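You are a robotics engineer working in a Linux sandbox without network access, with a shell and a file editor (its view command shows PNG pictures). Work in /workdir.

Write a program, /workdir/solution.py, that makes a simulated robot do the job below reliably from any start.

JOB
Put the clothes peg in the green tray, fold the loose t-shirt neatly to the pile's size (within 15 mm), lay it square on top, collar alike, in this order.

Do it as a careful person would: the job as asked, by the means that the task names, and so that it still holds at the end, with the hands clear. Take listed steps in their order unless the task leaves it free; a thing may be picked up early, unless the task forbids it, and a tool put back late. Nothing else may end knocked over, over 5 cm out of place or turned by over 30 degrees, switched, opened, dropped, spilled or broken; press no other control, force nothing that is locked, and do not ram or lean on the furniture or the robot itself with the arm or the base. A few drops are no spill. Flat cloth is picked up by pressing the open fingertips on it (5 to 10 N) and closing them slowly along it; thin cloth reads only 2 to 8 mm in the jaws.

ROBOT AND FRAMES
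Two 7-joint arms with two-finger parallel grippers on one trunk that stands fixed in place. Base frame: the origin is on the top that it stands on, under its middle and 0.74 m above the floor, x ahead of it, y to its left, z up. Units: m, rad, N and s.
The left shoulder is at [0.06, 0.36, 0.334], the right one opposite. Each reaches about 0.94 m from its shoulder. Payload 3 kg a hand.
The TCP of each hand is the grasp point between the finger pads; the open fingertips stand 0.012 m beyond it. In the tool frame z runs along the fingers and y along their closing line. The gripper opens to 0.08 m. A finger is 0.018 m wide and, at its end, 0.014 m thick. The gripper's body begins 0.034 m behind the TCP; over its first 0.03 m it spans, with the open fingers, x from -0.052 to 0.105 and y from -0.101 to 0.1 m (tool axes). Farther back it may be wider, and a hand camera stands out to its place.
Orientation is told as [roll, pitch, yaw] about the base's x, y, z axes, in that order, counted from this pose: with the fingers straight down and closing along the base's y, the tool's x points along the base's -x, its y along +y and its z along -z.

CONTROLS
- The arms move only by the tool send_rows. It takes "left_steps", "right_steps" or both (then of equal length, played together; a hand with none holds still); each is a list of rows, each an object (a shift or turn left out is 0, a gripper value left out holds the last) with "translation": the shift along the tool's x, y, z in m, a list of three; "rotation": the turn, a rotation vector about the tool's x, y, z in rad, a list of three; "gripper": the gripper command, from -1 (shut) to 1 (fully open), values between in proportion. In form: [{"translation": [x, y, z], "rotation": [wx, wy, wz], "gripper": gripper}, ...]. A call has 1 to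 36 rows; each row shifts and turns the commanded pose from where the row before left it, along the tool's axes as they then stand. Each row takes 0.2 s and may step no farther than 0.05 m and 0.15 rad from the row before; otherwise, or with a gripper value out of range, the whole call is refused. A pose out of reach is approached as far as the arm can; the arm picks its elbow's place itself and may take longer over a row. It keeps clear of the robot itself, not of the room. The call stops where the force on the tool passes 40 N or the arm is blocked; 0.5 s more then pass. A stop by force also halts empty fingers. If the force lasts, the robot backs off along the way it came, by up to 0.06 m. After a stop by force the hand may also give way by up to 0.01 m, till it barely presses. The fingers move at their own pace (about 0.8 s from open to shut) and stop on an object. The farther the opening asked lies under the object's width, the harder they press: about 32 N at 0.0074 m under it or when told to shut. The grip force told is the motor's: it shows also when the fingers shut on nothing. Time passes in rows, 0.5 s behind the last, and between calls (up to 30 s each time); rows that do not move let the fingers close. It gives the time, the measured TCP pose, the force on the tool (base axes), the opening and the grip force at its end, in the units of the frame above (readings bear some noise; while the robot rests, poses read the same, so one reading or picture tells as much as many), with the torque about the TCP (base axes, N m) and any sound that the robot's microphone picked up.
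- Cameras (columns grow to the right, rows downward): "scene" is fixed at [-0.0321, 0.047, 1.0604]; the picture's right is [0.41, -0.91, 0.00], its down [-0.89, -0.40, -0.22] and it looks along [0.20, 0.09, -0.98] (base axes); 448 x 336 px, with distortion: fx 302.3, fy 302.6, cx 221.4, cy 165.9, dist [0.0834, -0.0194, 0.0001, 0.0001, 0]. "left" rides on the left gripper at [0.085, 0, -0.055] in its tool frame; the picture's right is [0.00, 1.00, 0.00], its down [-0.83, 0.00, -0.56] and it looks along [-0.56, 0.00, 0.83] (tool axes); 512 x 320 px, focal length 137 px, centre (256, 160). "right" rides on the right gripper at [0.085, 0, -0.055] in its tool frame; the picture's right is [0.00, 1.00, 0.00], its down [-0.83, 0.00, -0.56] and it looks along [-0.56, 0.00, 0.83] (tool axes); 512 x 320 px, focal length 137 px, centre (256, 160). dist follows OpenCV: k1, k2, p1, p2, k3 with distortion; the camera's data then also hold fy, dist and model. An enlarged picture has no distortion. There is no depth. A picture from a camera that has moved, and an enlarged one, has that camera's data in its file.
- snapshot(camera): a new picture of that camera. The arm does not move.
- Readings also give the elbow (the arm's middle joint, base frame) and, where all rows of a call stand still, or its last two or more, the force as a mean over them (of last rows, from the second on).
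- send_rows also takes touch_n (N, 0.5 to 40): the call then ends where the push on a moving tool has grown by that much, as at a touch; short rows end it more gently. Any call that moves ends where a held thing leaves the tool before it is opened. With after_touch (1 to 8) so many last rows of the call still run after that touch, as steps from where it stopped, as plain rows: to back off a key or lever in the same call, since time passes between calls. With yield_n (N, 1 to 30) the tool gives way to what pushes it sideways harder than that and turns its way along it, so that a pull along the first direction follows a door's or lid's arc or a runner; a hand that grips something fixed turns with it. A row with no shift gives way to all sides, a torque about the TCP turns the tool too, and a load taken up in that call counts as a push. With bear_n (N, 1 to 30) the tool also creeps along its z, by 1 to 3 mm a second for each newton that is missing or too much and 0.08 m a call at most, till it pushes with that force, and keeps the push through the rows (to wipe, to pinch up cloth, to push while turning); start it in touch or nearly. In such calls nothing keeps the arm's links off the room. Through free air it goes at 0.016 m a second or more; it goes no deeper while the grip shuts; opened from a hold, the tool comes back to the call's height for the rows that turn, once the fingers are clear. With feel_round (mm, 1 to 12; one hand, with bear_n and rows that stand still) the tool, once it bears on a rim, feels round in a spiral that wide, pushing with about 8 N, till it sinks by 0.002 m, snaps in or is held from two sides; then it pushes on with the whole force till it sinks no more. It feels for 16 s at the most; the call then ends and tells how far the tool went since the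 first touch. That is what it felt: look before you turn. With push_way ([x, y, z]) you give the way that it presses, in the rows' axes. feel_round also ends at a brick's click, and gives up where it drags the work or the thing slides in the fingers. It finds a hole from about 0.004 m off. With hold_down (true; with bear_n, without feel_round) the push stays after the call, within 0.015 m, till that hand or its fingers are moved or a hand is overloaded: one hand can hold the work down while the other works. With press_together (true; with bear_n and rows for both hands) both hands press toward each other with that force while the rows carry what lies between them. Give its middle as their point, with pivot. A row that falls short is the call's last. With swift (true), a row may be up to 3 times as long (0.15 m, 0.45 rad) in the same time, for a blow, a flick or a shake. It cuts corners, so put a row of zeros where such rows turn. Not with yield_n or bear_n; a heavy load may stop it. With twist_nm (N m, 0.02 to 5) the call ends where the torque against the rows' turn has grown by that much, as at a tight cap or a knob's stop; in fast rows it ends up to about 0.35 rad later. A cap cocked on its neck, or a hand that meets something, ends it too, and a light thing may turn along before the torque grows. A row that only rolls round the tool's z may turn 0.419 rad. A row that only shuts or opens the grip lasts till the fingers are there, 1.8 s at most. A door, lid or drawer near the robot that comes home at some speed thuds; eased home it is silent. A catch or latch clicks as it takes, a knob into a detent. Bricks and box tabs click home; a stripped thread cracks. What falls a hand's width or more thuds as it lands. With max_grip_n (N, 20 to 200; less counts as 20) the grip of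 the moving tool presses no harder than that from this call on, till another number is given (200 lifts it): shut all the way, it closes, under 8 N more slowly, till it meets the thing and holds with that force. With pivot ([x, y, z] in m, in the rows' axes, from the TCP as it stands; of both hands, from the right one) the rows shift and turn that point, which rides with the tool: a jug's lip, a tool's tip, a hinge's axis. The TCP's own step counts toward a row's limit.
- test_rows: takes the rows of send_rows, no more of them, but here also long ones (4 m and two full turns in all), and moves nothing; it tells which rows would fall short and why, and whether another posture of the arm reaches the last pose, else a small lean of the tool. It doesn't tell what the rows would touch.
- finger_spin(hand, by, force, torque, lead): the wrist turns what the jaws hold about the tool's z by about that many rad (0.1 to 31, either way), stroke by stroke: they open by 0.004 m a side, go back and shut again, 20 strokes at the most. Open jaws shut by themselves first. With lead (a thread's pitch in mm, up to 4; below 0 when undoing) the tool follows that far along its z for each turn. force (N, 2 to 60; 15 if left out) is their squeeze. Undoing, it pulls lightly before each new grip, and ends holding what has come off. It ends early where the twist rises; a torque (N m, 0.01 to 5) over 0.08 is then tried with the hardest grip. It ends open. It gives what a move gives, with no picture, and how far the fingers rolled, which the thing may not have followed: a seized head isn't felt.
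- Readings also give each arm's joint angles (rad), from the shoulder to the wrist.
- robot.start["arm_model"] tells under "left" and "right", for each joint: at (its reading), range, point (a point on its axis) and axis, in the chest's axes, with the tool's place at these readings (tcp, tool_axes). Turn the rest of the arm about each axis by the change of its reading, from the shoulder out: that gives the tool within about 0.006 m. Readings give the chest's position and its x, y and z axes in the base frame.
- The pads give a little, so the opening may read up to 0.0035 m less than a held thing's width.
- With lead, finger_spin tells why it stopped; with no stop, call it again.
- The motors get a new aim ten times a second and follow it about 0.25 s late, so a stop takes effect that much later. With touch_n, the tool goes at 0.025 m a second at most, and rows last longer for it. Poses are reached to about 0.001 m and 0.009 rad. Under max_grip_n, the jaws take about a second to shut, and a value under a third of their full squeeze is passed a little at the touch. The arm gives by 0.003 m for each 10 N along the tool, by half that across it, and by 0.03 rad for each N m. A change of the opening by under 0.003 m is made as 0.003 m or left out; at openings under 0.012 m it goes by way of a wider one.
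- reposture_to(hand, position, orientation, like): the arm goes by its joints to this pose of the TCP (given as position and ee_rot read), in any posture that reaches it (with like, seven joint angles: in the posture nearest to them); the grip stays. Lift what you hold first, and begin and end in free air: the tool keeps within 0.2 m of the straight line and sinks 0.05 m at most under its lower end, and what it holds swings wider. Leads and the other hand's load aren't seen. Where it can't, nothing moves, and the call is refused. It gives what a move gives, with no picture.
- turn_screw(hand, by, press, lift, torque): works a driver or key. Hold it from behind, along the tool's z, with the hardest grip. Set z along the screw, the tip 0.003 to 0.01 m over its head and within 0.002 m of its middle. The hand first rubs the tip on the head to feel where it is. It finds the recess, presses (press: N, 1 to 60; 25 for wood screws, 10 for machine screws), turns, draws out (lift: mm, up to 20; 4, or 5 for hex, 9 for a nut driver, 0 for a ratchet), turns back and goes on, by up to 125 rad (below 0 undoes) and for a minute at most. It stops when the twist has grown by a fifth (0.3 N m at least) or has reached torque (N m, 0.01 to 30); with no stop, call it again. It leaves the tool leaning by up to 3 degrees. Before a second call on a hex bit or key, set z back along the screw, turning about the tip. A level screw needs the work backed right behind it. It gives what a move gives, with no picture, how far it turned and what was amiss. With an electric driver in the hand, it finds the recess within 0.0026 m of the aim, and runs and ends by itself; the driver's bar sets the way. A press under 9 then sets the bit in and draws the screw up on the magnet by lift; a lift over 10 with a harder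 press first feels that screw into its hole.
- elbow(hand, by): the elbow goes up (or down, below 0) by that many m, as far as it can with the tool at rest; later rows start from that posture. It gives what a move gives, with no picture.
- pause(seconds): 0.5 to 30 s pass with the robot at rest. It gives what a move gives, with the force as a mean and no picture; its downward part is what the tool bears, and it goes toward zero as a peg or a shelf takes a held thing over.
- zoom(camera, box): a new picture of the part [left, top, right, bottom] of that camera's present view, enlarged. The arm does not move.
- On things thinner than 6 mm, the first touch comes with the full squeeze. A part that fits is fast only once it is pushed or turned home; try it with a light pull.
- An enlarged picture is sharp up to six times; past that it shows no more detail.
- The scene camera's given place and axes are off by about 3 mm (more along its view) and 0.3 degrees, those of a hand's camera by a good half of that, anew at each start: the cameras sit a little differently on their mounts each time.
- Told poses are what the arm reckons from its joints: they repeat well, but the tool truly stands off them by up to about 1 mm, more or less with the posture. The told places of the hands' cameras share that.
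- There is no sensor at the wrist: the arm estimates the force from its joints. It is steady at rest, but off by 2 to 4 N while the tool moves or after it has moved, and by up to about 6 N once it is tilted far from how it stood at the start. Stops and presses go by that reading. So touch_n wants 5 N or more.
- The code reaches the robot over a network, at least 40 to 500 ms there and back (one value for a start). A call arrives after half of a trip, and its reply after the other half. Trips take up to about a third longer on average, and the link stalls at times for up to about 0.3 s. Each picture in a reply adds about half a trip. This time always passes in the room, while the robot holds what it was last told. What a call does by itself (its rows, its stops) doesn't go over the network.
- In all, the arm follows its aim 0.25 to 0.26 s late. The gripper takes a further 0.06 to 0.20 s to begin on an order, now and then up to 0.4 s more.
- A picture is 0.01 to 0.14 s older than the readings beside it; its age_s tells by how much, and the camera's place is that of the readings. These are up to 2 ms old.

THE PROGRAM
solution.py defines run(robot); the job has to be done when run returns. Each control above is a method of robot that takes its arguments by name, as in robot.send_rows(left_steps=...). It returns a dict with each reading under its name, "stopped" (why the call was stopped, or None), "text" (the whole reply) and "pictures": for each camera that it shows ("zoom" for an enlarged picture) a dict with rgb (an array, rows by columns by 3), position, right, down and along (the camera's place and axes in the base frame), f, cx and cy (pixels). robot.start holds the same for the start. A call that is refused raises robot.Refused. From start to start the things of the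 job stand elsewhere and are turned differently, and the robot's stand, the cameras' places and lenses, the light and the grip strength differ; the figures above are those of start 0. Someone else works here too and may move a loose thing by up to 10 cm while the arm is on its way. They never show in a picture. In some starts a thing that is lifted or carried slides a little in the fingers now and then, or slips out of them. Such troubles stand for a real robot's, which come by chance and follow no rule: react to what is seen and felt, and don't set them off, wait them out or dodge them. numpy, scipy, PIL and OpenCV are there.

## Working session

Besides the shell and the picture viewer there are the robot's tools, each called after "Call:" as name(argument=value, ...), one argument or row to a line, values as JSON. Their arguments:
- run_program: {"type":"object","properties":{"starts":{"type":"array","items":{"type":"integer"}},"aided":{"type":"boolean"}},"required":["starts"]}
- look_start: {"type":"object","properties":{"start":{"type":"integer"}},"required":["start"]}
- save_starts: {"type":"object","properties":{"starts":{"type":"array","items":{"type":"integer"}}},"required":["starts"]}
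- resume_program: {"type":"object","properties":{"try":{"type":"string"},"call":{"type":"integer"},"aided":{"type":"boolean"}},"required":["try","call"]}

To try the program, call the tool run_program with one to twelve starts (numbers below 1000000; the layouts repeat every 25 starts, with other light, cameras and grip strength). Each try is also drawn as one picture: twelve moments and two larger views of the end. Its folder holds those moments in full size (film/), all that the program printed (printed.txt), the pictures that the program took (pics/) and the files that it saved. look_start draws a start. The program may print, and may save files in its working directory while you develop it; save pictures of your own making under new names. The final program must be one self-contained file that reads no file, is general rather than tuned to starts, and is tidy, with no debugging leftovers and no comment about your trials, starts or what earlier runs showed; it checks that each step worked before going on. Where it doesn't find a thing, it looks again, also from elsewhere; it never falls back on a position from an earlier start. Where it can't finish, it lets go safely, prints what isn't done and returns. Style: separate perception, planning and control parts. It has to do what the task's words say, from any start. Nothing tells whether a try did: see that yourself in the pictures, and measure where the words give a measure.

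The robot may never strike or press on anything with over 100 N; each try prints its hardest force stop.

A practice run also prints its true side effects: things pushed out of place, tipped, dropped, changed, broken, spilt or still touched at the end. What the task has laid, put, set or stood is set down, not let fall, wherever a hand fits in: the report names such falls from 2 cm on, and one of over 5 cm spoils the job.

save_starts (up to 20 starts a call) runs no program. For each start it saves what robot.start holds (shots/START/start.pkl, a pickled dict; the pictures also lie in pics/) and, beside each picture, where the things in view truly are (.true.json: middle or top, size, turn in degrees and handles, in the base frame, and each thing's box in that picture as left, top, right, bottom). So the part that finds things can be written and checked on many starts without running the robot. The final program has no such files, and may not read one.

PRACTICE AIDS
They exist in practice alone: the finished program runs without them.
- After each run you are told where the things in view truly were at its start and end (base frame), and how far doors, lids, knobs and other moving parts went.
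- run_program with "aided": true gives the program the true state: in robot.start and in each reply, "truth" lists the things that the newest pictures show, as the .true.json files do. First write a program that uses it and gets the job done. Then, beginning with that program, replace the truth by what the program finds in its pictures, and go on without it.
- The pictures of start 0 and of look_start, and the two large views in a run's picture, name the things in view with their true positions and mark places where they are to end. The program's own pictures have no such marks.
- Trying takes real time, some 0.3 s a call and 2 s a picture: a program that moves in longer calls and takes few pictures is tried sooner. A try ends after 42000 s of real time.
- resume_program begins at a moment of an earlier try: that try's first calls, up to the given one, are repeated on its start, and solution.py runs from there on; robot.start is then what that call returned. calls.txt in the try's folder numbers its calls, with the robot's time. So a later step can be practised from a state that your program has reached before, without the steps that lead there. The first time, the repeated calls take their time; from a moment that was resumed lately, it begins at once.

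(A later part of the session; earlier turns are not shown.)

```bash
cd /workdir/runs; for s in 4 8; do echo == $s; cut -c1-210 031_start$s/log.txt; done
```

```text
== 4
[23 1m] < peg_in Box([ 0.281 -0.056],45,[0.074 0.011])
[23 1m] > carry_peg  Box([ 0.281 -0.056],45,[0.074 0.011])
[23 1m] choose [0.007] 1 {'right': ([0.281, -0.056], [0.638, -0.35])}
[26 1m] < peg_in Box([ 0.281 -0.054],-135,[0.074 0.011])
[29 1m] shut {'right': 0.0}
[30 1m] ! carry_peg the fingers got no hold of the peg
[30 1m] > set_down  [ 0.417 -0.123]
[37 1m] < peg_in Box([ 0.336 -0.031],-136,[0.074 0.011])
[37 1m] > carry_peg  Box([ 0.336 -0.031],-136,[0.074 0.011])
[37 1m] choose [0.007] 1 {'right': ([0.336, -0.031], [0.638, -0.35])}
[41 1m] < peg_in Box([ 0.337 -0.037],-136,[0.074 0.011])
[44 1m] shut {'right': 0.0097}
[49 2m] STOPPED send_rows stopped in row 4 (right hand): the force on the tool changed by as much as was asked; the commanded pose now lies on the row's line, as far along as the tool got
[51 2m] < carry_peg True
[55 2m] < peg_is_in_tray True
[58 2m] cloth Cloth([ 0.284 -0.352],area 0.032,print False,whole True) hem None
[58 2m] < parking_spot [ 0.494 -0.618]
[58 2m] > slide_pile  [ 0.494 -0.618] 
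[58 2m] < slide_pile True
[61 2m] cloth Cloth([ 0.283 -0.352],area 0.032,print False,whole True) hem None
[61 2m] > hang_and_spread  Cloth([ 0.283 -0.352],area 0.032,print False,whole True) 0
[61 2m] choose [0.03] 1 {'left': ([0.264, -0.254], [0.451, 0.121])}
[62 2m] reposture_to REFUSED it found no way there; nothing moved
[62 2m] reposture_to REFUSED it found no way there; nothing moved
[63 2m] reposture_to REFUSED it found no way there; nothing moved
[63 2m] reposture_to REFUSED it found no way there; nothing moved
[63 2m] reposture_to REFUSED it found no way there; nothing moved
[63 2m] reposture_to REFUSED it found no way there; nothing moved
[63 2m] TRANSIT 0.0 {'left': array([ 0.264, -0.254,  0.13 ,  0.086, -0.152, -3.765]), 'right': array([ 0.46 , -0.345,  0.3  , -0.002,  0.005,  0.04 ])} {'right': array([ 0.287, -0.713,  0.3  ,  0.   ,  0.   , -
[66 2m] reposture_to REFUSED it found no way there; nothing moved
[66 2m] reposture_to REFUSED it found no way there; nothing moved
[66 2m] reposture_to REFUSED it found no way there; nothing moved
[66 2m] reposture_to REFUSED it found no way there; nothing moved
[68 2m] reposture_to REFUSED it found no way there; nothing moved
[69 2m] reposture_to REFUSED it found no way there; nothing moved
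[69 2m] ! hang_and_spread the arms found no free way
[69 2m] > set_down  [ 0.417 -0.123]
[75 2m] cloth Cloth([ 0.283 -0.351],area 0.032,print False,whole True) hem None
[75 2m] > hang_and_spread  Cloth([ 0.283 -0.351],area 0.032,print False,whole True) 1
[75 2m] choose [0.03] 1 {'left': ([0.265, -0.254], [0.451, 0.121])}
[80 7m] shut {'left': 0.002}
[84 11m] cloth Cloth([0.51  0.032],area 0.052,print False,whole False) hem None
[84 11m] choose [0.06] 1 {'right': ([0.618, -0.127], [0.618, -0.127])}
[88 14m] shut {'right': 0.0}
[92 17m] shut {'right': 0.0039}
[96 21m] < hang_and_spread ([ 0.136 -0.108],[ 0.48  -0.397])
[103 21m] cloth Cloth([ 0.365 -0.213],area 0.075,print True,whole True) hem None
[103 21m] > spread_by  (Corner([ 0.467 -0.423],1.4),Corner([ 0.443 -0.037],1.8))
[103 21m] choose [0.028] 1 {'left': ([0.436, -0.049], [0.152, -0.122]), 'right': ([0.462, -0.41], [0.464, -0.383])}
[108 24m] shut {'left': 0.002, 'right': 0.0078}
[113 28m] < spread_by True
[120 28m] cloth Cloth([ 0.412 -0.16 ],area 0.111,print False,whole True) hem None
[120 28m] > hang_and_spread  Cloth([ 0.412 -0.16 ],area 0.111,print False,whole True) 2
[120 28m] choose [-0.051, -0.054, 0.029] 3 {'left': ([0.587, -0.047], [0.451, 0.121])}
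[125 29m] shut {'left': 0.0026}
[129 32m] cloth Cloth([0.475 0.019],area 0.056,print False,whole False) hem ([ 0.599 -0.065],[0.473 0.236])
[129 32m] choose [0.06] 1 {'right': ([0.523, -0.186], [0.523, -0.186])}
[133 34m] shut {'right': 0.0029}
[138 36m] < hang_and_spread ([ 0.136 -0.108],[ 0.48  -0.397])
[145 36m] cloth Cloth([ 0.337 -0.148],area 0.099,print True,whole True) hem None
[145 36m] > spread_by  (Corner([ 0.086 -0.125],1.6),Corner([ 0.549 -0.071],1.7))
[145 36m] choose [0.02] 1 {'left': ([0.097, -0.116], [0.136, -0.108]), 'right': ([0.535, -0.075], [0.48, -0.397])}
[150 37m] shut {'left': 0.0036, 'right': 0.0024}
[151 37m] ! spread_by what was carried did not get to its place
[151 37m] > set_down  [ 0.417 -0.123]
[159 39m] cloth Cloth([ 0.331 -0.125],area 0.059,print False,whole True) hem None
[159 39m] > hang_and_spread  Cloth([ 0.331 -0.125],area 0.059,print False,whole True) 3
[159 39m] choose [0.033] 1 {'left': ([0.532, -0.083], [0.451, 0.121])}
[164 42m] shut {'left': 0.0068}
[168 45m] cloth Cloth([ 0.502 -0.018],area 0.053,print True,whole False) hem None
[168 45m] choose [0.049] 1 {'right': ([0.578, -0.189], [0.578, -0.189])}
[172 47m] shut {'right': 0.0024}
[176 50m] < hang_and_spread ([ 0.136 -0.108],[ 0.48  -0.397])
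[182 50m] cloth Cloth([ 0.37  -0.224],area 0.071,print False,whole True) hem None
[182 50m] > spread_by  (Corner([ 0.115 -0.105],1.3),Corner([ 0.481 -0.108],1.9))
[182 50m] choose [0.026] 1 {'left': ([0.128, -0.109], [0.16, -0.129]), 'right': ([0.472, -0.118], [0.456, -0.377])}
[187 53m] shut {'left': 0.0022, 'right': 0.002}
[192 56m] < spread_by True
[199 56m] cloth Cloth([ 0.425 -0.136],area 0.136,print False,whole True) hem ([ 0.445 -0.389],[ 0.67  -0.193])
[199 56m] > lay_by_hem  ([ 0.445 -0.389],[ 0.67  -0.193]) False
[199 57m] choose [-0.004, 0.002, 0.003] 3 {'left': ([0.651, -0.197], [0.471, 0.12]), 'right': ([0.452, -0.37], [0.634, -0.112])}
[204 59m] shut {'left': 0.0019, 'right': 0.0}
[208 61m] shut {'right': 0.0039}
[213 67m] < lay_by_hem laid
[215 67m] reposture_to REFUSED it found no way there; nothing moved
[219 67m] cloth Cloth([ 0.423 -0.109],area 0.134,print False,whole True) hem ([ 0.678 -0.082],[0.486 0.146])
[219 67m] flat? True Shape(Box([0.572 0.025],224,[0. 0.])) neck [ 0.413 -0.   ] sides [0.155 0.157 0.182 0.16  0.165 0.198]
[219 67m] < lay_flat Shape(Box([0.572 0.025],224,[0. 0.]))
[219 67m] choose [0.028] 1 {'left': ([0.662, -0.089], [0.589, -0.013]), 'right': ([0.469, -0.309], [0.357, -0.192])}
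[224 69m] shut {'left': 0.0031, 'right': 0.0039}
[234 73m] cloth Cloth([ 0.4   -0.077],area 0.100,print False,whole True) hem None
[234 73m] choose [0.027] 1 {'left': ([0.484, 0.132], [0.53, 0.084]), 'right': ([0.224, -0.052], [0.335, -0.168])}
[239 74m] shut {'left': 0.0019, 'right': 0.0024}
[249 77m] cloth Cloth([ 0.424 -0.093],area 0.074,print False,whole True) hem None
[249 77m] choose [-0.038, 0.017] 2 {'left': ([0.246, -0.166], [0.508, 0.094]), 'right': ([0.347, -0.269], [0.609, -0.009])}
[254 78m] shut {'left': 0.0031, 'right': 0.0024}
[260 82m] reposture_to REFUSED it found no way there; nothing moved
[264 82m] cloth Cloth([0.524 0.003],area 0.040,print True,whole True) hem None
[264 82m] < fold_shirt Shape(Box([0.602 0.085],226,[0. 0.]))
[264 82m] > stack  Shape(Box([0.602 0.085],226,[0. 0.]))
[264 82m] > slide_pile  [ 0.438 -0.391] 
[264 82m] choose [0.06] 1 {'right': ([0.55, -0.726], [0.485, -0.512])}
[274 82m] < see_pile Box([ 0.408 -0.423],47,[0.227 0.186])
[274 82m] choose [0.017] 1 {'right': ([0.314, -0.522], [0.338, -0.485])}
[282 82m] < see_pile Box([ 0.433 -0.392],45,[0.225 0.185])
[282 82m] < slide_pile True
[282 82m] choose [0.021] 1 {'left': ([0.405, -0.013], [0.32, -0.401]), 'right': ([0.512, -0.116], [0.426, -0.506])}
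[287 86m] shut {'left': 0.0065, 'right': 0.0082}
[294 90m] < see_pile Box([ 0.426 -0.392],48,[0.24  0.201])
[294 90m] > slide_pile  [ 0.494 -0.618]  0.030
[294 90m] choose [0.022] 1 {'right': ([0.356, -0.293], [0.461, -0.481])}
[302 92m] < see_pile Box([ 0.538 -0.551],44,[0.238 0.203])
[302 92m] choose [0.02] 1 {'right': ([0.622, -0.443], [0.584, -0.513])}
[310 92m] < see_pile Box([ 0.482 -0.612],38,[0.24  0.203])
[310 92m] < slide_pile True
[310 92m] > set_down  [ 0.417 -0.123]
[312 92m] END
== 8
[26 1m] < peg_in Box([0.095 0.198],82,[0.074 0.011])
[26 1m] > carry_peg  Box([0.095 0.198],82,[0.074 0.011])
[26 1m] choose [-0.015, 0.002, -0.032, -0.015, -0.014, -0.008] 12 {'left': ([0.095, 0.198], [0.373, 0.457])}
[30 1m] < peg_in Box([0.094 0.198],85,[0.074 0.011])
[33 2m] shut {'left': 0.01}
[40 2m] < carry_peg True
[45 2m] < peg_is_in_tray True
[49 2m] cloth Cloth([0.378 0.201],area 0.032,print False,whole True) hem None
[49 2m] < parking_spot [0.657 0.361]
[49 2m] > slide_pile  [0.657 0.361] 
[49 2m] < slide_pile True
[52 2m] cloth Cloth([0.378 0.201],area 0.032,print False,whole True) hem None
[52 2m] > hang_and_spread  Cloth([0.378 0.201],area 0.032,print False,whole True) 0
[52 2m] choose [0.052] 1 {'right': ([0.403, 0.1], [0.175, 0.074])}
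[57 4m] shut {'right': 0.002}
[61 8m] cloth Cloth([0.215 0.128],area 0.032,print False,whole False) hem None
[61 8m] choose [0.011] 1 {'left': ([0.243, 0.25], [0.243, 0.25])}
[65 13m] shut {'left': 0.0054}
[66 17m] STOPPED send_rows stopped in row 28 (left hand): the held thing left the tool; the commanded pose is now the measured one
[66 17m] ! hang_and_spread what was carried did not get to its place
[66 17m] > set_down  [0.343 0.137]
[76 22m] cloth Cloth([0.349 0.158],area 0.031,print False,whole True) hem None
[76 22m] > hang_and_spread  Cloth([0.349 0.158],area 0.031,print False,whole True) 1
[76 22m] choose [0.051] 1 {'right': ([0.282, 0.088], [0.175, 0.074])}
[81 24m] shut {'right': 0.0026}
[85 27m] cloth Cloth([0.279 0.15 ],area 0.049,print False,whole False) hem ([0.318 0.309],[0.108 0.065])
[85 27m] choose [0.031] 1 {'left': ([0.372, 0.284], [0.372, 0.284])}
[89 29m] shut {'left': 0.0022}
[93 33m] < hang_and_spread ([0.617 0.2  ],[ 0.328 -0.144])
[99 33m] cloth Cloth([0.364 0.086],area 0.095,print False,whole True) hem ([0.355 0.289],[0.152 0.069])
[99 33m] > lay_by_hem  ([0.355 0.289],[0.152 0.069]) False
[99 33m] choose [0.01] 1 {'left': ([0.351, 0.27], [0.083, 0.137]), 'right': ([0.171, 0.075], [0.246, -0.095])}
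[104 34m] shut {'left': 0.0034, 'right': 0.0024}
[109 37m] < lay_by_hem laid
[115 37m] cloth Cloth([0.31  0.136],area 0.141,print False,whole True) hem ([0.05  0.141],[ 0.223 -0.111])
[115 37m] flat? True Shape(Box([0.132 0.017],34,[0. 0.])) neck [0.433 0.   ] sides [0.158 0.159 0.194 0.158 0.158 0.205]
[115 37m] < lay_flat Shape(Box([0.132 0.017],34,[0. 0.]))
[115 37m] choose [0.0, 0.012] 2 {'left': ([0.286, 0.333], [0.382, 0.191]), 'right': ([0.062, 0.146], [0.123, 0.057])}
[116 37m] reposture_to REFUSED it found no way there; nothing moved
[117 37m] reposture_to REFUSED it found no way there; nothing moved
[118 37m] reposture_to REFUSED it found no way there; nothing moved
[119 37m] reposture_to REFUSED it found no way there; nothing moved
[120 37m] reposture_to REFUSED it found no way there; nothing moved
[121 37m] reposture_to REFUSED it found no way there; nothing moved
[122 37m] reposture_to REFUSED it found no way there; nothing moved
[123 37m] reposture_to REFUSED it found no way there; nothing moved
[124 37m] reposture_to REFUSED it found no way there; nothing moved
[125 37m] reposture_to REFUSED it found no way there; nothing moved
[126 37m] reposture_to REFUSED it found no way there; nothing moved
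[127 37m] reposture_to REFUSED it found no way there; nothing moved
[127 37m] ! fold_shirt the arms found no free way
[127 37m] GAVE UP the arms found no free way
[127 37m] > set_down  [0.343 0.137]
[130 38m] END
```

View /workdir/runs/031_start4/film.png

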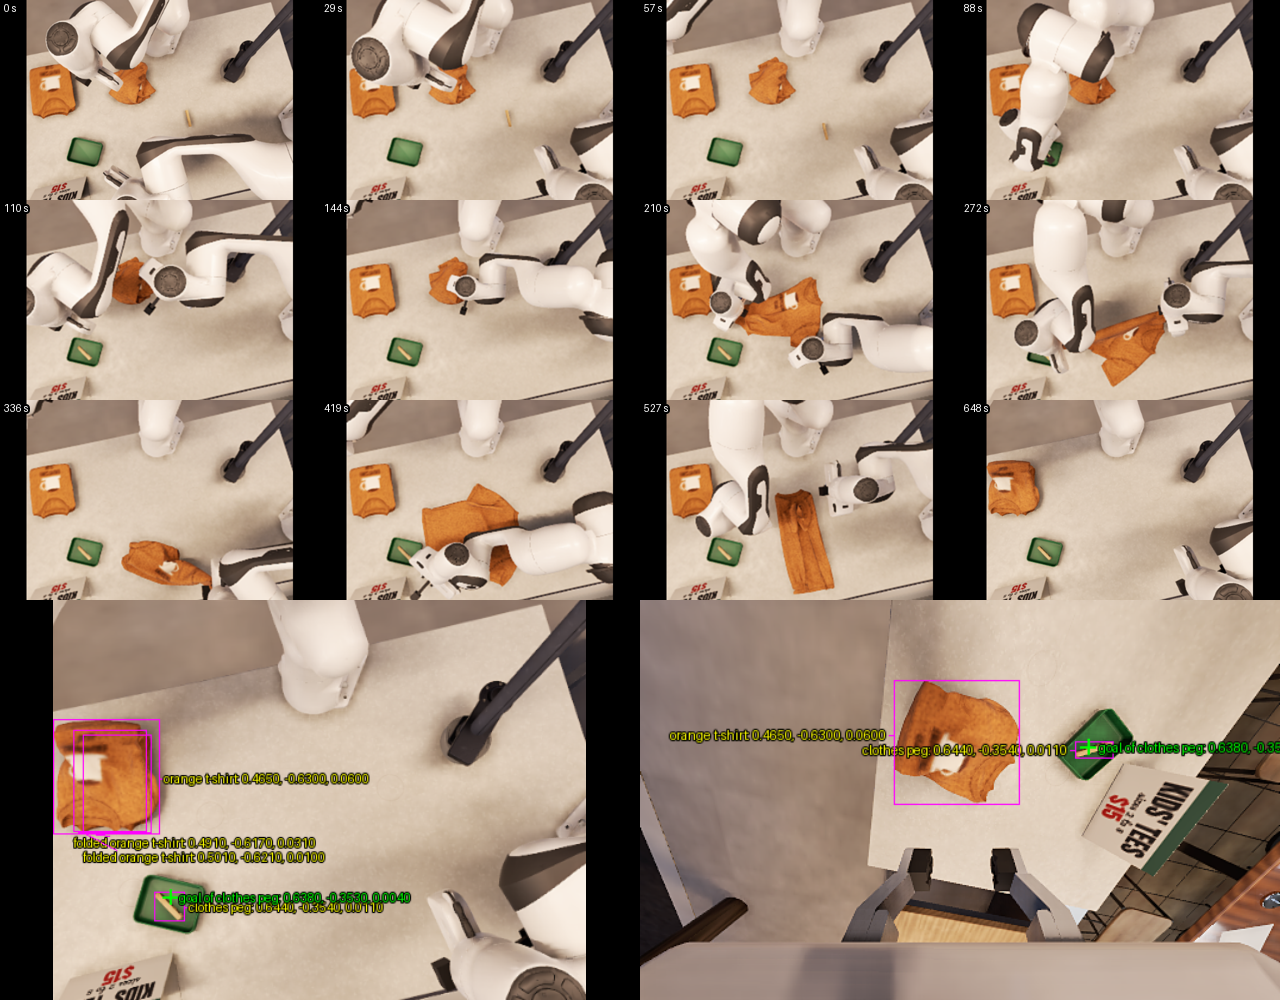

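```bash
cd /workdir/runs && for s in 10 11 13 14 19; do echo == $s; grep -v 'peg_in\|slide_pile\|set_down' 031_start$s/log.txt | cut -c1-170 | awk '{k=$0; sub(/^\[[0-9]+ [0-9]+m\] /,"",k); if(k==p){c++} else {if(c)print "   x"c; c=0; print} p=k}' | sed 's/it found no way there; nothing moved//; s/the commanded pose.*//' | tail -n 45; done | cut -c1-170 | head -230
```

```text
== 10
[26 1m] > carry_peg  Box([0.134 0.11 ],74,[0.074 0.011])
[26 1m] choose [-0.002, -0.003, -0.0, 0.024] 4 {'left': ([0.134, 0.11], [0.363, 0.445])}
[33 1m] shut {'left': 0.0104}
[40 2m] < carry_peg True
[45 2m] < peg_is_in_tray True
[49 2m] cloth Cloth([0.404 0.16 ],area 0.032,print False,whole True) hem None
[49 2m] < parking_spot [0.653 0.346]
[52 2m] cloth Cloth([0.404 0.16 ],area 0.031,print False,whole True) hem None
[52 2m] > hang_and_spread  Cloth([0.404 0.16 ],area 0.031,print False,whole True) 0
[52 2m] choose [0.037] 1 {'right': ([0.43, 0.06], [0.175, 0.074])}
[57 4m] shut {'right': 0.0018}
[61 8m] cloth Cloth([0.314 0.176],area 0.062,print True,whole False) hem None
[61 8m] choose [0.02] 1 {'left': ([0.429, 0.348], [0.429, 0.348])}
[65 11m] shut {'left': 0.004}
[69 15m] < hang_and_spread ([0.624 0.132],[ 0.28  -0.157])
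[75 15m] cloth Cloth([0.349 0.104],area 0.110,print False,whole True) hem ([0.363 0.323],[0.125 0.137])
[75 15m] > lay_by_hem  ([0.363 0.323],[0.125 0.137]) False
[75 15m] choose [0.009] 1 {'left': ([0.355, 0.304], [0.083, 0.137]), 'right': ([0.145, 0.139], [0.246, -0.095])}
[80 17m] shut {'left': 0.0032, 'right': 0.0032}
[85 23m] < lay_by_hem laid
[91 23m] cloth Cloth([0.315 0.146],area 0.139,print False,whole True) hem ([0.054 0.131],[ 0.243 -0.107])
[91 23m] flat? True Shape(Box([0.148 0.015],38,[0. 0.])) neck [0.431 0.   ] sides [0.159 0.162 0.195 0.156 0.156 0.2  ]
[91 23m] < lay_flat Shape(Box([0.148 0.015],38,[0. 0.]))
[91 23m] choose [0.001, 0.014] 2 {'left': ([0.279, 0.343], [0.388, 0.203]), 'right': ([0.068, 0.138], [0.135, 0.053])}
[92 23m] reposture_to REFUSED 
   x11
[102 23m] ! fold_shirt the arms found no free way
[102 23m] GAVE UP the arms found no free way
[105 23m] END
== 11
[7 0m] STOPPED send_rows stopped in row 5 (left hand): the arm was blocked (forearm on something outside); 
[26 1m] > carry_peg  Box([ 0.095 -0.023],-162,[0.074 0.011])
[26 1m] choose [0.012] 1 {'left': ([0.095, -0.023], [0.403, 0.494])}
[33 1m] shut {'left': 0.0105}
[40 1m] < carry_peg True
[45 1m] < peg_is_in_tray True
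[49 1m] cloth Cloth([0.359 0.212],area 0.032,print False,whole True) hem None
[49 1m] < parking_spot [0.708 0.347]
[49 1m] choose [0.06] 1 {'left': ([0.483, 0.209], [0.609, 0.279])}
[58 2m] < see_pile Box([0.699 0.347],130,[0.229 0.186])
[62 2m] cloth Cloth([0.36  0.213],area 0.032,print False,whole True) hem None
[62 2m] > hang_and_spread  Cloth([0.36  0.213],area 0.032,print False,whole True) 0
[62 2m] choose [0.036] 1 {'right': ([0.364, 0.108], [0.174, 0.055])}
[67 4m] shut {'right': 0.0019}
[71 7m] cloth Cloth([0.291 0.178],area 0.066,print True,whole False) hem None
[71 7m] choose [0.023] 1 {'left': ([0.351, 0.362], [0.351, 0.362])}
[75 10m] shut {'left': 0.0028}
[80 14m] < hang_and_spread ([0.617 0.22 ],[ 0.328 -0.124])
[86 14m] cloth Cloth([0.362 0.157],area 0.111,print False,whole True) hem ([0.339 0.375],[0.134 0.155])
[86 14m] > lay_by_hem  ([0.339 0.375],[0.134 0.155]) False
[86 14m] choose [0.009] 1 {'left': ([0.335, 0.356], [0.125, 0.136]), 'right': ([0.153, 0.161], [0.326, -0.065])}
[91 16m] shut {'left': 0.0034, 'right': 0.0025}
[96 21m] < lay_by_hem laid
[102 21m] cloth Cloth([0.342 0.181],area 0.140,print False,whole True) hem ([0.091 0.119],[ 0.315 -0.081])
[102 21m] flat? True Shape(Box([0.198 0.024],47,[0. 0.])) neck [0.435 0.   ] sides [0.159 0.16  0.203 0.158 0.159 0.194]
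[102 21m] < lay_flat Shape(Box([0.198 0.024],47,[0. 0.]))
[102 21m] choose [-0.011, 0.011] 2 {'left': ([0.266, 0.379], [0.417, 0.237]), 'right': ([0.099, 0.132], [0.176, 0.06])}
[103 21m] reposture_to REFUSED 
   x11
[112 21m] ! fold_shirt the arms found no free way
[112 21m] GAVE UP the arms found no free way
[115 21m] END
== 13
[26 1m] > carry_peg  Box([0.122 0.08 ],83,[0.074 0.011])
[26 1m] choose [-0.007, -0.017, 0.001, -0.017, -0.012, -0.021] 12 {'left': ([0.122, 0.08], [0.399, 0.533])}
[33 2m] shut {'left': 0.0104}
[40 2m] < carry_peg True
[45 2m] < peg_is_in_tray True
[49 2m] cloth Cloth([0.352 0.142],area 0.031,print False,whole True) hem None
[49 2m] < parking_spot [0.676 0.387]
[49 2m] choose [0.06] 1 {'left': ([0.591, 0.276], [0.605, 0.29])}
[58 2m] < see_pile Box([0.671 0.382],154,[0.229 0.184])
[62 2m] cloth Cloth([0.352 0.142],area 0.031,print False,whole True) hem None
[62 2m] > hang_and_spread  Cloth([0.352 0.142],area 0.031,print False,whole True) 0
[62 2m] choose [0.033] 1 {'right': ([0.321, 0.044], [0.174, 0.055])}
[67 4m] shut {'right': 0.0022}
[71 8m] cloth Cloth([0.297 0.17 ],area 0.068,print True,whole False) hem None
[71 8m] choose [0.03] 1 {'left': ([0.388, 0.347], [0.388, 0.347])}
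[75 11m] shut {'left': 0.0032}
[79 15m] < hang_and_spread ([0.617 0.22 ],[ 0.328 -0.124])
[85 15m] cloth Cloth([0.359 0.144],area 0.108,print False,whole True) hem ([0.339 0.367],[0.132 0.139])
[85 15m] > lay_by_hem  ([0.339 0.367],[0.132 0.139]) False
[85 15m] choose [0.01] 1 {'left': ([0.335, 0.348], [0.125, 0.136]), 'right': ([0.151, 0.145], [0.326, -0.065])}
[90 18m] shut {'left': 0.0, 'right': 0.0016}
[94 22m] shut {'left': 0.0034}
[99 27m] < lay_by_hem laid
[105 27m] cloth Cloth([0.356 0.186],area 0.141,print False,whole True) hem ([0.098 0.127],[ 0.333 -0.075])
[105 27m] flat? True Shape(Box([0.218 0.026],49,[0. 0.])) neck [0.428 0.   ] sides [0.16  0.162 0.209 0.158 0.158 0.201]
[105 27m] < lay_flat Shape(Box([0.218 0.026],49,[0. 0.]))
[105 27m] choose [-0.035, 0.011] 2 {'left': ([0.269, 0.386], [0.434, 0.241]), 'right': ([0.115, 0.136], [0.203, 0.059])}
[110 31m] shut {'left': 0.0044, 'right': 0.0028}
[120 33m] cloth Cloth([0.385 0.155],area 0.105,print False,whole True) hem None
[120 33m] choose [0.011] 1 {'left': ([0.333, -0.059], [0.267, -0.002]), 'right': ([0.56, 0.131], [0.429, 0.247])}
[125 34m] shut {'left': 0.004, 'right': 0.0032}
[135 37m] cloth Cloth([0.346 0.173],area 0.067,print False,whole True) hem None
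[135 37m] choose [0.011] 1 {'left': ([0.403, 0.358], [0.169, 0.07]), 'right': ([0.515, 0.268], [0.281, -0.021])}
[140 38m] shut {'left': 0.0018, 'right': 0.0}
[144 41m] shut {'right': 0.0066}
[150 47m] TRANSIT 0.0 {'left': array([ 0.128,  0.053,  0.2  , -0.302,  0.225, -1.016]), 'right': array([ 0.277, -0.069,  0.2  , -0.051, -0.17 ,  2.393])} {'left': array([
[156 48m] cloth Cloth([0.258 0.065],area 0.038,print True,whole True) hem None
[156 48m] < fold_shirt Shape(Box([ 0.185 -0.03 ],52,[0. 0.]))
[156 48m] > stack  Shape(Box([ 0.185 -0.03 ],52,[0. 0.]))
[156 48m] choose FAILED [-0.041]
[156 48m] ! stack there is no room for the arms to make a move
[156 48m] GAVE UP there is no room for the arms to make a move
[158 48m] END
== 14
[183 58m] choose [-0.019, -0.02, 0.008] 3 {'left': ([0.103, 0.111], [0.309, 0.341])}
[188 60m] shut {'left': 0.0023}
[192 63m] cloth Cloth([0.277 0.212],area 0.058,print False,whole False) hem None
[192 63m] choose [0.06] 1 {'right': ([0.246, 0.03], [0.246, 0.03])}
[196 67m] shut {'right': 0.0046}
[201 72m] < hang_and_spread ([0.617 0.22 ],[ 0.328 -0.124])
[207 72m] cloth Cloth([0.373 0.137],area 0.095,print True,whole True) hem None
[207 72m] > spread_by  (Corner([ 0.333 -0.125],1.1),Corner([0.295 0.345],1.7))
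[207 72m] choose [0.014] 1 {'left': ([0.299, 0.331], [0.617, 0.22]), 'right': ([0.335, -0.111], [0.328, -0.124])}
[212 73m] shut {'left': 0.0027, 'right': 0.0038}
[217 78m] < spread_by True
[223 78m] cloth Cloth([0.352 0.141],area 0.110,print False,whole True) hem ([0.333 0.361],[0.123 0.131])
[223 78m] > lay_by_hem  ([0.333 0.361],[0.123 0.131]) False
[223 78m] choose [0.009] 1 {'left': ([0.329, 0.341], [0.125, 0.136]), 'right': ([0.142, 0.137], [0.326, -0.065])}
[228 80m] shut {'left': 0.003, 'right': 0.0023}
[230 83m] ! lay_by_hem what was carried did not get to its place
[238 84m] cloth Cloth([0.39  0.222],area 0.126,print False,whole True) hem ([0.136 0.187],[ 0.342 -0.032])
[238 84m] > lay_by_hem  ([0.136 0.187],[ 0.342 -0.032]) False
[238 84m] choose [0.005, -0.01, -0.011, -0.11, -0.093, -0.108] 6 {'left': ([0.155, 0.182], [0.125, 0.136]), 'right': ([0.338, -0.013], [0.326, -0.065])}
[239 84m] reposture_to REFUSED 
   x11
[257 84m] ! lay_by_hem the arms found no free way
[263 84m] cloth Cloth([0.39  0.221],area 0.126,print False,whole True) hem ([0.136 0.186],[ 0.342 -0.034])
[263 84m] > lay_by_hem  ([0.136 0.186],[ 0.342 -0.034]) False
[263 84m] choose [0.004, 0.005, 0.003, -0.089, -0.12, -0.087] 6 {'left': ([0.155, 0.18], [0.11, 0.131]), 'right': ([0.338, -0.015], [0.293, -0.087])}
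[268 86m] shut {'left': 0.0027, 'right': 0.0023}
[273 90m] < lay_by_hem laid
[279 90m] cloth Cloth([0.34 0.15],area 0.135,print False,whole True) hem ([0.088 0.125],[ 0.294 -0.101])
[279 90m] flat? True Shape(Box([0.183 0.008],41,[0. 0.])) neck [0.432 0.   ] sides [0.158 0.159 0.181 0.157 0.157 0.183]
[279 90m] < lay_flat Shape(Box([0.183 0.008],41,[0. 0.]))
[279 90m] choose [0.01] 1 {'left': ([0.099, 0.132], [0.172, 0.049]), 'right': ([0.301, 0.335], [0.403, 0.22])}
[284 92m] shut {'left': 0.0023, 'right': 0.0053}
[294 94m] cloth Cloth([0.367 0.117],area 0.101,print False,whole True) hem None
[294 94m] choose [0.01] 1 {'left': ([0.297, -0.087], [0.242, -0.024]), 'right': ([0.526, 0.081], [0.436, 0.182])}
[299 98m] shut {'left': 0.0023, 'right': 0.0046}
[309 101m] cloth Cloth([0.344 0.137],area 0.073,print False,whole True) hem None
[309 101m] choose [0.011] 1 {'left': ([0.428, 0.311], [0.154, 0.058]), 'right': ([0.525, 0.206], [0.252, -0.047])}
[314 102m] shut {'left': 0.0019, 'right': 0.0023}
[324 108m] cloth Cloth([0.255 0.05 ],area 0.038,print True,whole True) hem None
[324 108m] < fold_shirt Shape(Box([ 0.189 -0.034],50,[0. 0.]))
[324 108m] > stack  Shape(Box([ 0.189 -0.034],50,[0. 0.]))
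[324 108m] choose FAILED [-0.016]
[324 108m] ! stack there is no room for the arms to make a move
[324 108m] GAVE UP there is no room for the arms to make a move
[326 108m] END
== 19
[32 1m] ! carry_peg the fingers got no hold of the peg
[39 1m] > carry_peg  Box([0.124 0.195],-162,[0.074 0.011])
[39 1m] choose [-0.01, -0.017, -0.032, -0.015, -0.028, -0.021] 12 {'left': ([0.124, 0.195], [0.365, 0.478])}
[45 2m] ! carry_peg the fingers got no hold of the peg
[52 2m] > carry_peg  Box([0.122 0.193],-163,[0.074 0.011])
[52 2m] choose [-0.01, -0.022, -0.031, -0.028, -0.013, -0.024] 12 {'left': ([0.122, 0.193], [0.365, 0.478])}
[58 2m] ! carry_peg the fingers got no hold of the peg
[65 2m] > carry_peg  Box([0.124 0.195],-162,[0.074 0.011])
[65 2m] choose [-0.011, -0.018, -0.03, -0.014, -0.028, -0.021] 12 {'left': ([0.124, 0.195], [0.365, 0.478])}
[71 3m] ! carry_peg the fingers got no hold of the peg
[78 3m] > carry_peg  Box([0.124 0.191],-161,[0.074 0.011])
[78 3m] choose [-0.011, -0.015, -0.029, -0.036, -0.026, -0.018] 12 {'left': ([0.124, 0.191], [0.365, 0.478])}
[78 3m] reposture_to REFUSED 
[82 3m] choose FAILED [-0.033, -0.023, -0.015, -0.035, -0.023, -0.017, -0.014, -0.03, -0.015, -0.021, -0.026, -0.026]
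[82 3m] ! carry_peg there is no room for the arms to make a move
[93 3m] > carry_peg  Box([0.125 0.197],-161,[0.074 0.011])
[93 4m] choose FAILED [-0.018, -0.032, -0.03, -0.032, -0.023, -0.014, -0.013, -0.018, -0.033, -0.014, -0.021, -0.029]
[93 4m] ! carry_peg there is no room for the arms to make a move
[114 4m] > carry_peg  Box([0.125 0.195],-161,[0.074 0.011])
[114 4m] choose [-0.012, -0.018, -0.032, -0.014, -0.028, -0.019] 12 {'left': ([0.125, 0.195], [0.365, 0.478])}
[118 5m] choose FAILED [-0.029, -0.033, -0.017, -0.028, -0.02, -0.029, -0.016, -0.02, -0.033, -0.026, -0.026, -0.028]
[118 5m] ! carry_peg there is no room for the arms to make a move
[125 5m] > carry_peg  Box([0.124 0.194],-162,[0.074 0.011])
[125 5m] choose [-0.01, -0.022, -0.031, -0.013, -0.028, -0.022] 12 {'left': ([0.124, 0.194], [0.365, 0.478])}
[131 5m] ! carry_peg the fingers got no hold of the peg
[138 5m] > carry_peg  Box([0.122 0.193],-162,[0.074 0.011])
[138 5m] choose [-0.011, -0.022, -0.031, -0.028, -0.013, -0.021] 12 {'left': ([0.122, 0.193], [0.365, 0.478])}
[144 5m] ! carry_peg the fingers got no hold of the peg
[151 6m] > carry_peg  Box([0.125 0.195],-162,[0.074 0.011])
[151 6m] choose [-0.011, -0.017, -0.031, -0.014, -0.028, -0.022] 12 {'left': ([0.125, 0.195], [0.365, 0.478])}
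[157 6m] ! carry_peg the fingers got no hold of the peg
[164 6m] > carry_peg  Box([0.124 0.192],-162,[0.074 0.011])
[164 6m] choose [-0.01, -0.016, -0.03, -0.026, -0.021, -0.013] 12 {'left': ([0.124, 0.192], [0.365, 0.478])}
[164 6m] reposture_to REFUSED 
[170 6m] ! carry_peg the fingers got no hold of the peg
[177 7m] > carry_peg  Box([0.101 0.176],-171,[0.074 0.011])
[177 7m] choose [-0.008, -0.022, -0.028, -0.035, -0.026, -0.023] 12 {'left': ([0.101, 0.176], [0.365, 0.478])}
[181 7m] choose FAILED [-0.021, -0.035, -0.032, -0.031, -0.028, -0.014, -0.013, -0.018, -0.032, -0.015, -0.018, -0.029]
[181 7m] ! carry_peg there is no room for the arms to make a move
[188 7m] > carry_peg  Box([0.124 0.196],-162,[0.074 0.011])
[188 7m] choose FAILED [-0.021, -0.033, -0.032, -0.03, -0.025, -0.014, -0.013, -0.024, -0.031, -0.014, -0.018, -0.029]
[188 7m] ! carry_peg there is no room for the arms to make a move
[210 8m] < peg_is_in_tray False
[210 8m] GAVE UP the peg was not found or could not be moved
[212 8m] END
```

```bash
cd /workdir/runs && ls 031_start10; tail -n 32 031_start10/calls.txt | cut -c1-260; echo; sed -n '/^#91 /,$p' 031_start10/calllog.txt | grep -v TRUTH | cut -c1-220 | head -50
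```

```text
calllog.txt
calls.txt
film
film.png
log.txt
looks.pkl
pics
printed.txt
solution.py
74 157.2 s snapshot
75 157.9 s zoom
76 164.7 s reposture_to
77 168.7 s reposture_to
78 170.7 s send_rows
79 172.2 s send_rows
80 174.6 s send_rows
81 183.3 s send_rows
82 189.3 s send_rows
83 190.6 s send_rows
84 192.2 s send_rows
85 194.1 s send_rows
86 196.0 s send_rows
87 197.6 s send_rows
88 200.2 s reposture_to
89 203.8 s reposture_to
90 204.3 s snapshot
91 204.9 s zoom
92 208.3 s reposture_to
93 210.6 s reposture_to
94 214.6 s reposture_to
95 217.4 s reposture_to
96 219.8 s reposture_to
97 222.1 s reposture_to
98 223.7 s reposture_to
99 225.2 s reposture_to
100 227.0 s reposture_to
101 228.8 s reposture_to
102 230.4 s reposture_to
103 232.6 s send_rows
104 234.1 s send_rows
105 235.7 s send_rows

#91 zoom left cpu 0.0 real 1.0s t=None
[91 23m] cloth Cloth([0.315 0.146],area 0.139,print False,whole True) hem ([0.054 0.131],[ 0.243 -0.107])
[91 23m] flat? True Shape(Box([0.148 0.015],38,[0. 0.])) neck [0.431 0.   ] sides [0.159 0.162 0.195 0.156 0.156 0.2  ]
[91 23m] < lay_flat Shape(Box([0.148 0.015],38,[0. 0.]))
    route choose l.limit@1/6:0.001 arms@1/6:0.002
[91 23m] choose [0.001, 0.014] 2 {'left': ([0.279, 0.343], [0.388, 0.203]), 'right': ([0.068, 0.138], [0.135, 0.053])}
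#92 reposture_to left cpu 0.9 real 2.5s t=208.3
    left p=[0.2786, 0.3425, 0.1311] rot=[0.365, 0.7, -0.01] F=[0.9, 1.2, 2.9] w=0.0184 g=0.0 J=[0.183, -0.077, 0.063, 2.793, -0.222, 1.187, 0.264]
[92 23m] reposture_to REFUSED it found no way there; nothing moved
#93 reposture_to left cpu 0.0 real 1.4s t=210.6
    left p=[0.459, 0.3282, 0.3003] rot=[0.0, 0.003, -0.03] F=[2.2, 0.2, 0.1] w=0.0184 g=0.1 J=[0.089, -0.41, -0.01, 2.581, -0.005, 0.974, 0.052]
[93 23m] reposture_to REFUSED it found no way there; nothing moved
#94 reposture_to right cpu 0.0 real 2.9s t=214.6
    right p=[0.3052, 0.0734, 0.2999] rot=[-0.003, -0.001, 2.819] F=[0.1, -1.9, 1.8] w=0.018 g=0.0 J=[0.995, -0.112, 0.059, 2.288, 0.012, 0.963, -1.772]
[94 23m] reposture_to REFUSED it found no way there; nothing moved
[94 23m] reposture_to REFUSED it found no way there; nothing moved
#95 reposture_to right cpu 0.0 real 1.3s t=217.4
    right p=[0.3057, 0.073, 0.2997] rot=[-0.004, -0.002, 2.29] F=[-0.3, -1.9, 0.4] w=0.018 g=0.0 J=[0.958, -0.113, 0.094, 2.288, 0.014, 0.962, -1.246]
[95 23m] reposture_to REFUSED it found no way there; nothing moved
#96 reposture_to left cpu 0.1 real 1.4s t=219.8
    left p=[0.2786, 0.3428, 0.1309] rot=[0.363, 0.7, -0.007] F=[2.8, -1.2, 1.1] w=0.0184 g=0.1 J=[0.112, -0.079, 0.133, 2.794, -0.215, 1.185, 0.258]
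[96 23m] reposture_to REFUSED it found no way there; nothing moved
#97 reposture_to right cpu 0.1 real 1.3s t=222.1
    right p=[0.4839, -0.0991, 0.3] rot=[0.007, 0.0, 1.414] F=[-1.2, -1.1, 0.9] w=0.018 g=0.1 J=[0.667, -0.11, -0.115, 2.283, -0.01, 0.974, -0.855]
[97 23m] reposture_to REFUSED it found no way there; nothing moved
#98 reposture_to left cpu 0.1 real 1.0s t=223.7
    left p=[0.2792, 0.3427, 0.131] rot=[0.361, 0.7, -0.007] F=[2.8, -1.2, 1.2] w=0.0184 g=0.1 J=[0.11, -0.079, 0.131, 2.793, -0.215, 1.183, 0.257]
#99 reposture_to right cpu 0.0 real 1.0s t=225.2
    right p=[0.4838, -0.0995, 0.2997] rot=[-0.002, 0.0, 1.15] F=[-0.4, 0.0, 0.5] w=0.018 g=0.1 J=[0.649, -0.113, -0.096, 2.288, -0.014, 0.965, -0.588]
[99 23m] reposture_to REFUSED it found no way there; nothing moved
#100 reposture_to right cpu 0.0 real 1.0s t=227.0
    right p=[0.484, -0.0997, 0.3001] rot=[-0.002, 0.0, 0.97] F=[-0.5, -0.3, 1.0] w=0.018 g=0.1 J=[0.637, -0.113, -0.084, 2.288, -0.014, 0.965, -0.408]
[100 23m] reposture_to REFUSED it found no way there; nothing moved
#101 reposture_to right cpu 0.1 real 1.0s t=228.8
    right p=[0.4839, -0.0995, 0.3001] rot=[-0.002, 0.0, 0.839] F=[-0.2, -0.8, 0.0] w=0.018 g=0.1 J=[0.628, -0.113, -0.075, 2.288, -0.012, 0.965, -0.279]
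[101 23m] reposture_to REFUSED it found no way there; nothing moved
#102 reposture_to left cpu 0.1 real 0.8s t=230.4
    left p=[0.2792, 0.3427, 0.131] rot=[0.361, 0.7, -0.007] F=[2.7, -1.2, 1.1] w=0.0184 g=0.0 J=[0.11, -0.079, 0.131, 2.793, -0.215, 1.183, 0.257]
[102 23m] reposture_to REFUSED it found no way there; nothing moved
[102 23m] reposture_to REFUSED it found no way there; nothing moved
[102 23m] ! fold_shirt the arms found no free way
[102 23m] GAVE UP the arms found no free way
[102 23m] > set_down  [0.343 0.137]
#103 send_rows 1 cpu 0.0 real 0.9s t=232.6
    left p=[0.2792, 0.3427, 0.1309] rot=[0.361, 0.7, -0.007] F=[3.0, -1.2, 1.2] w=0.0353 g=0.0 J=[0.11, -0.079, 0.131, 2.793, -0.215, 1.183, 0.257]
#104 send_rows 2 cpu 0.0 real 1.1s t=234.1
    left p=[0.279, 0.3427, 0.2002] rot=[0.359, 0.698, -0.009] F=[-0.4, -3.8, 1.3] w=0.0353 g=0.0 J=[0.124, -0.291, 0.133, 2.768, -0.173, 1.41, 0.19]
#105 send_rows 1 cpu 0.0 real 1.2s t=235.7
    right p=[0.4839, -0.0996, 0.3001] rot=[-0.002, 0.0, 0.842] F=[-0.8, -0.5, 0.2] w=0.0353 g=0.0 J=[0.628, -0.113, -0.075, 2.288, -0.012, 0.965, -0.281]
[105 23m] END
```

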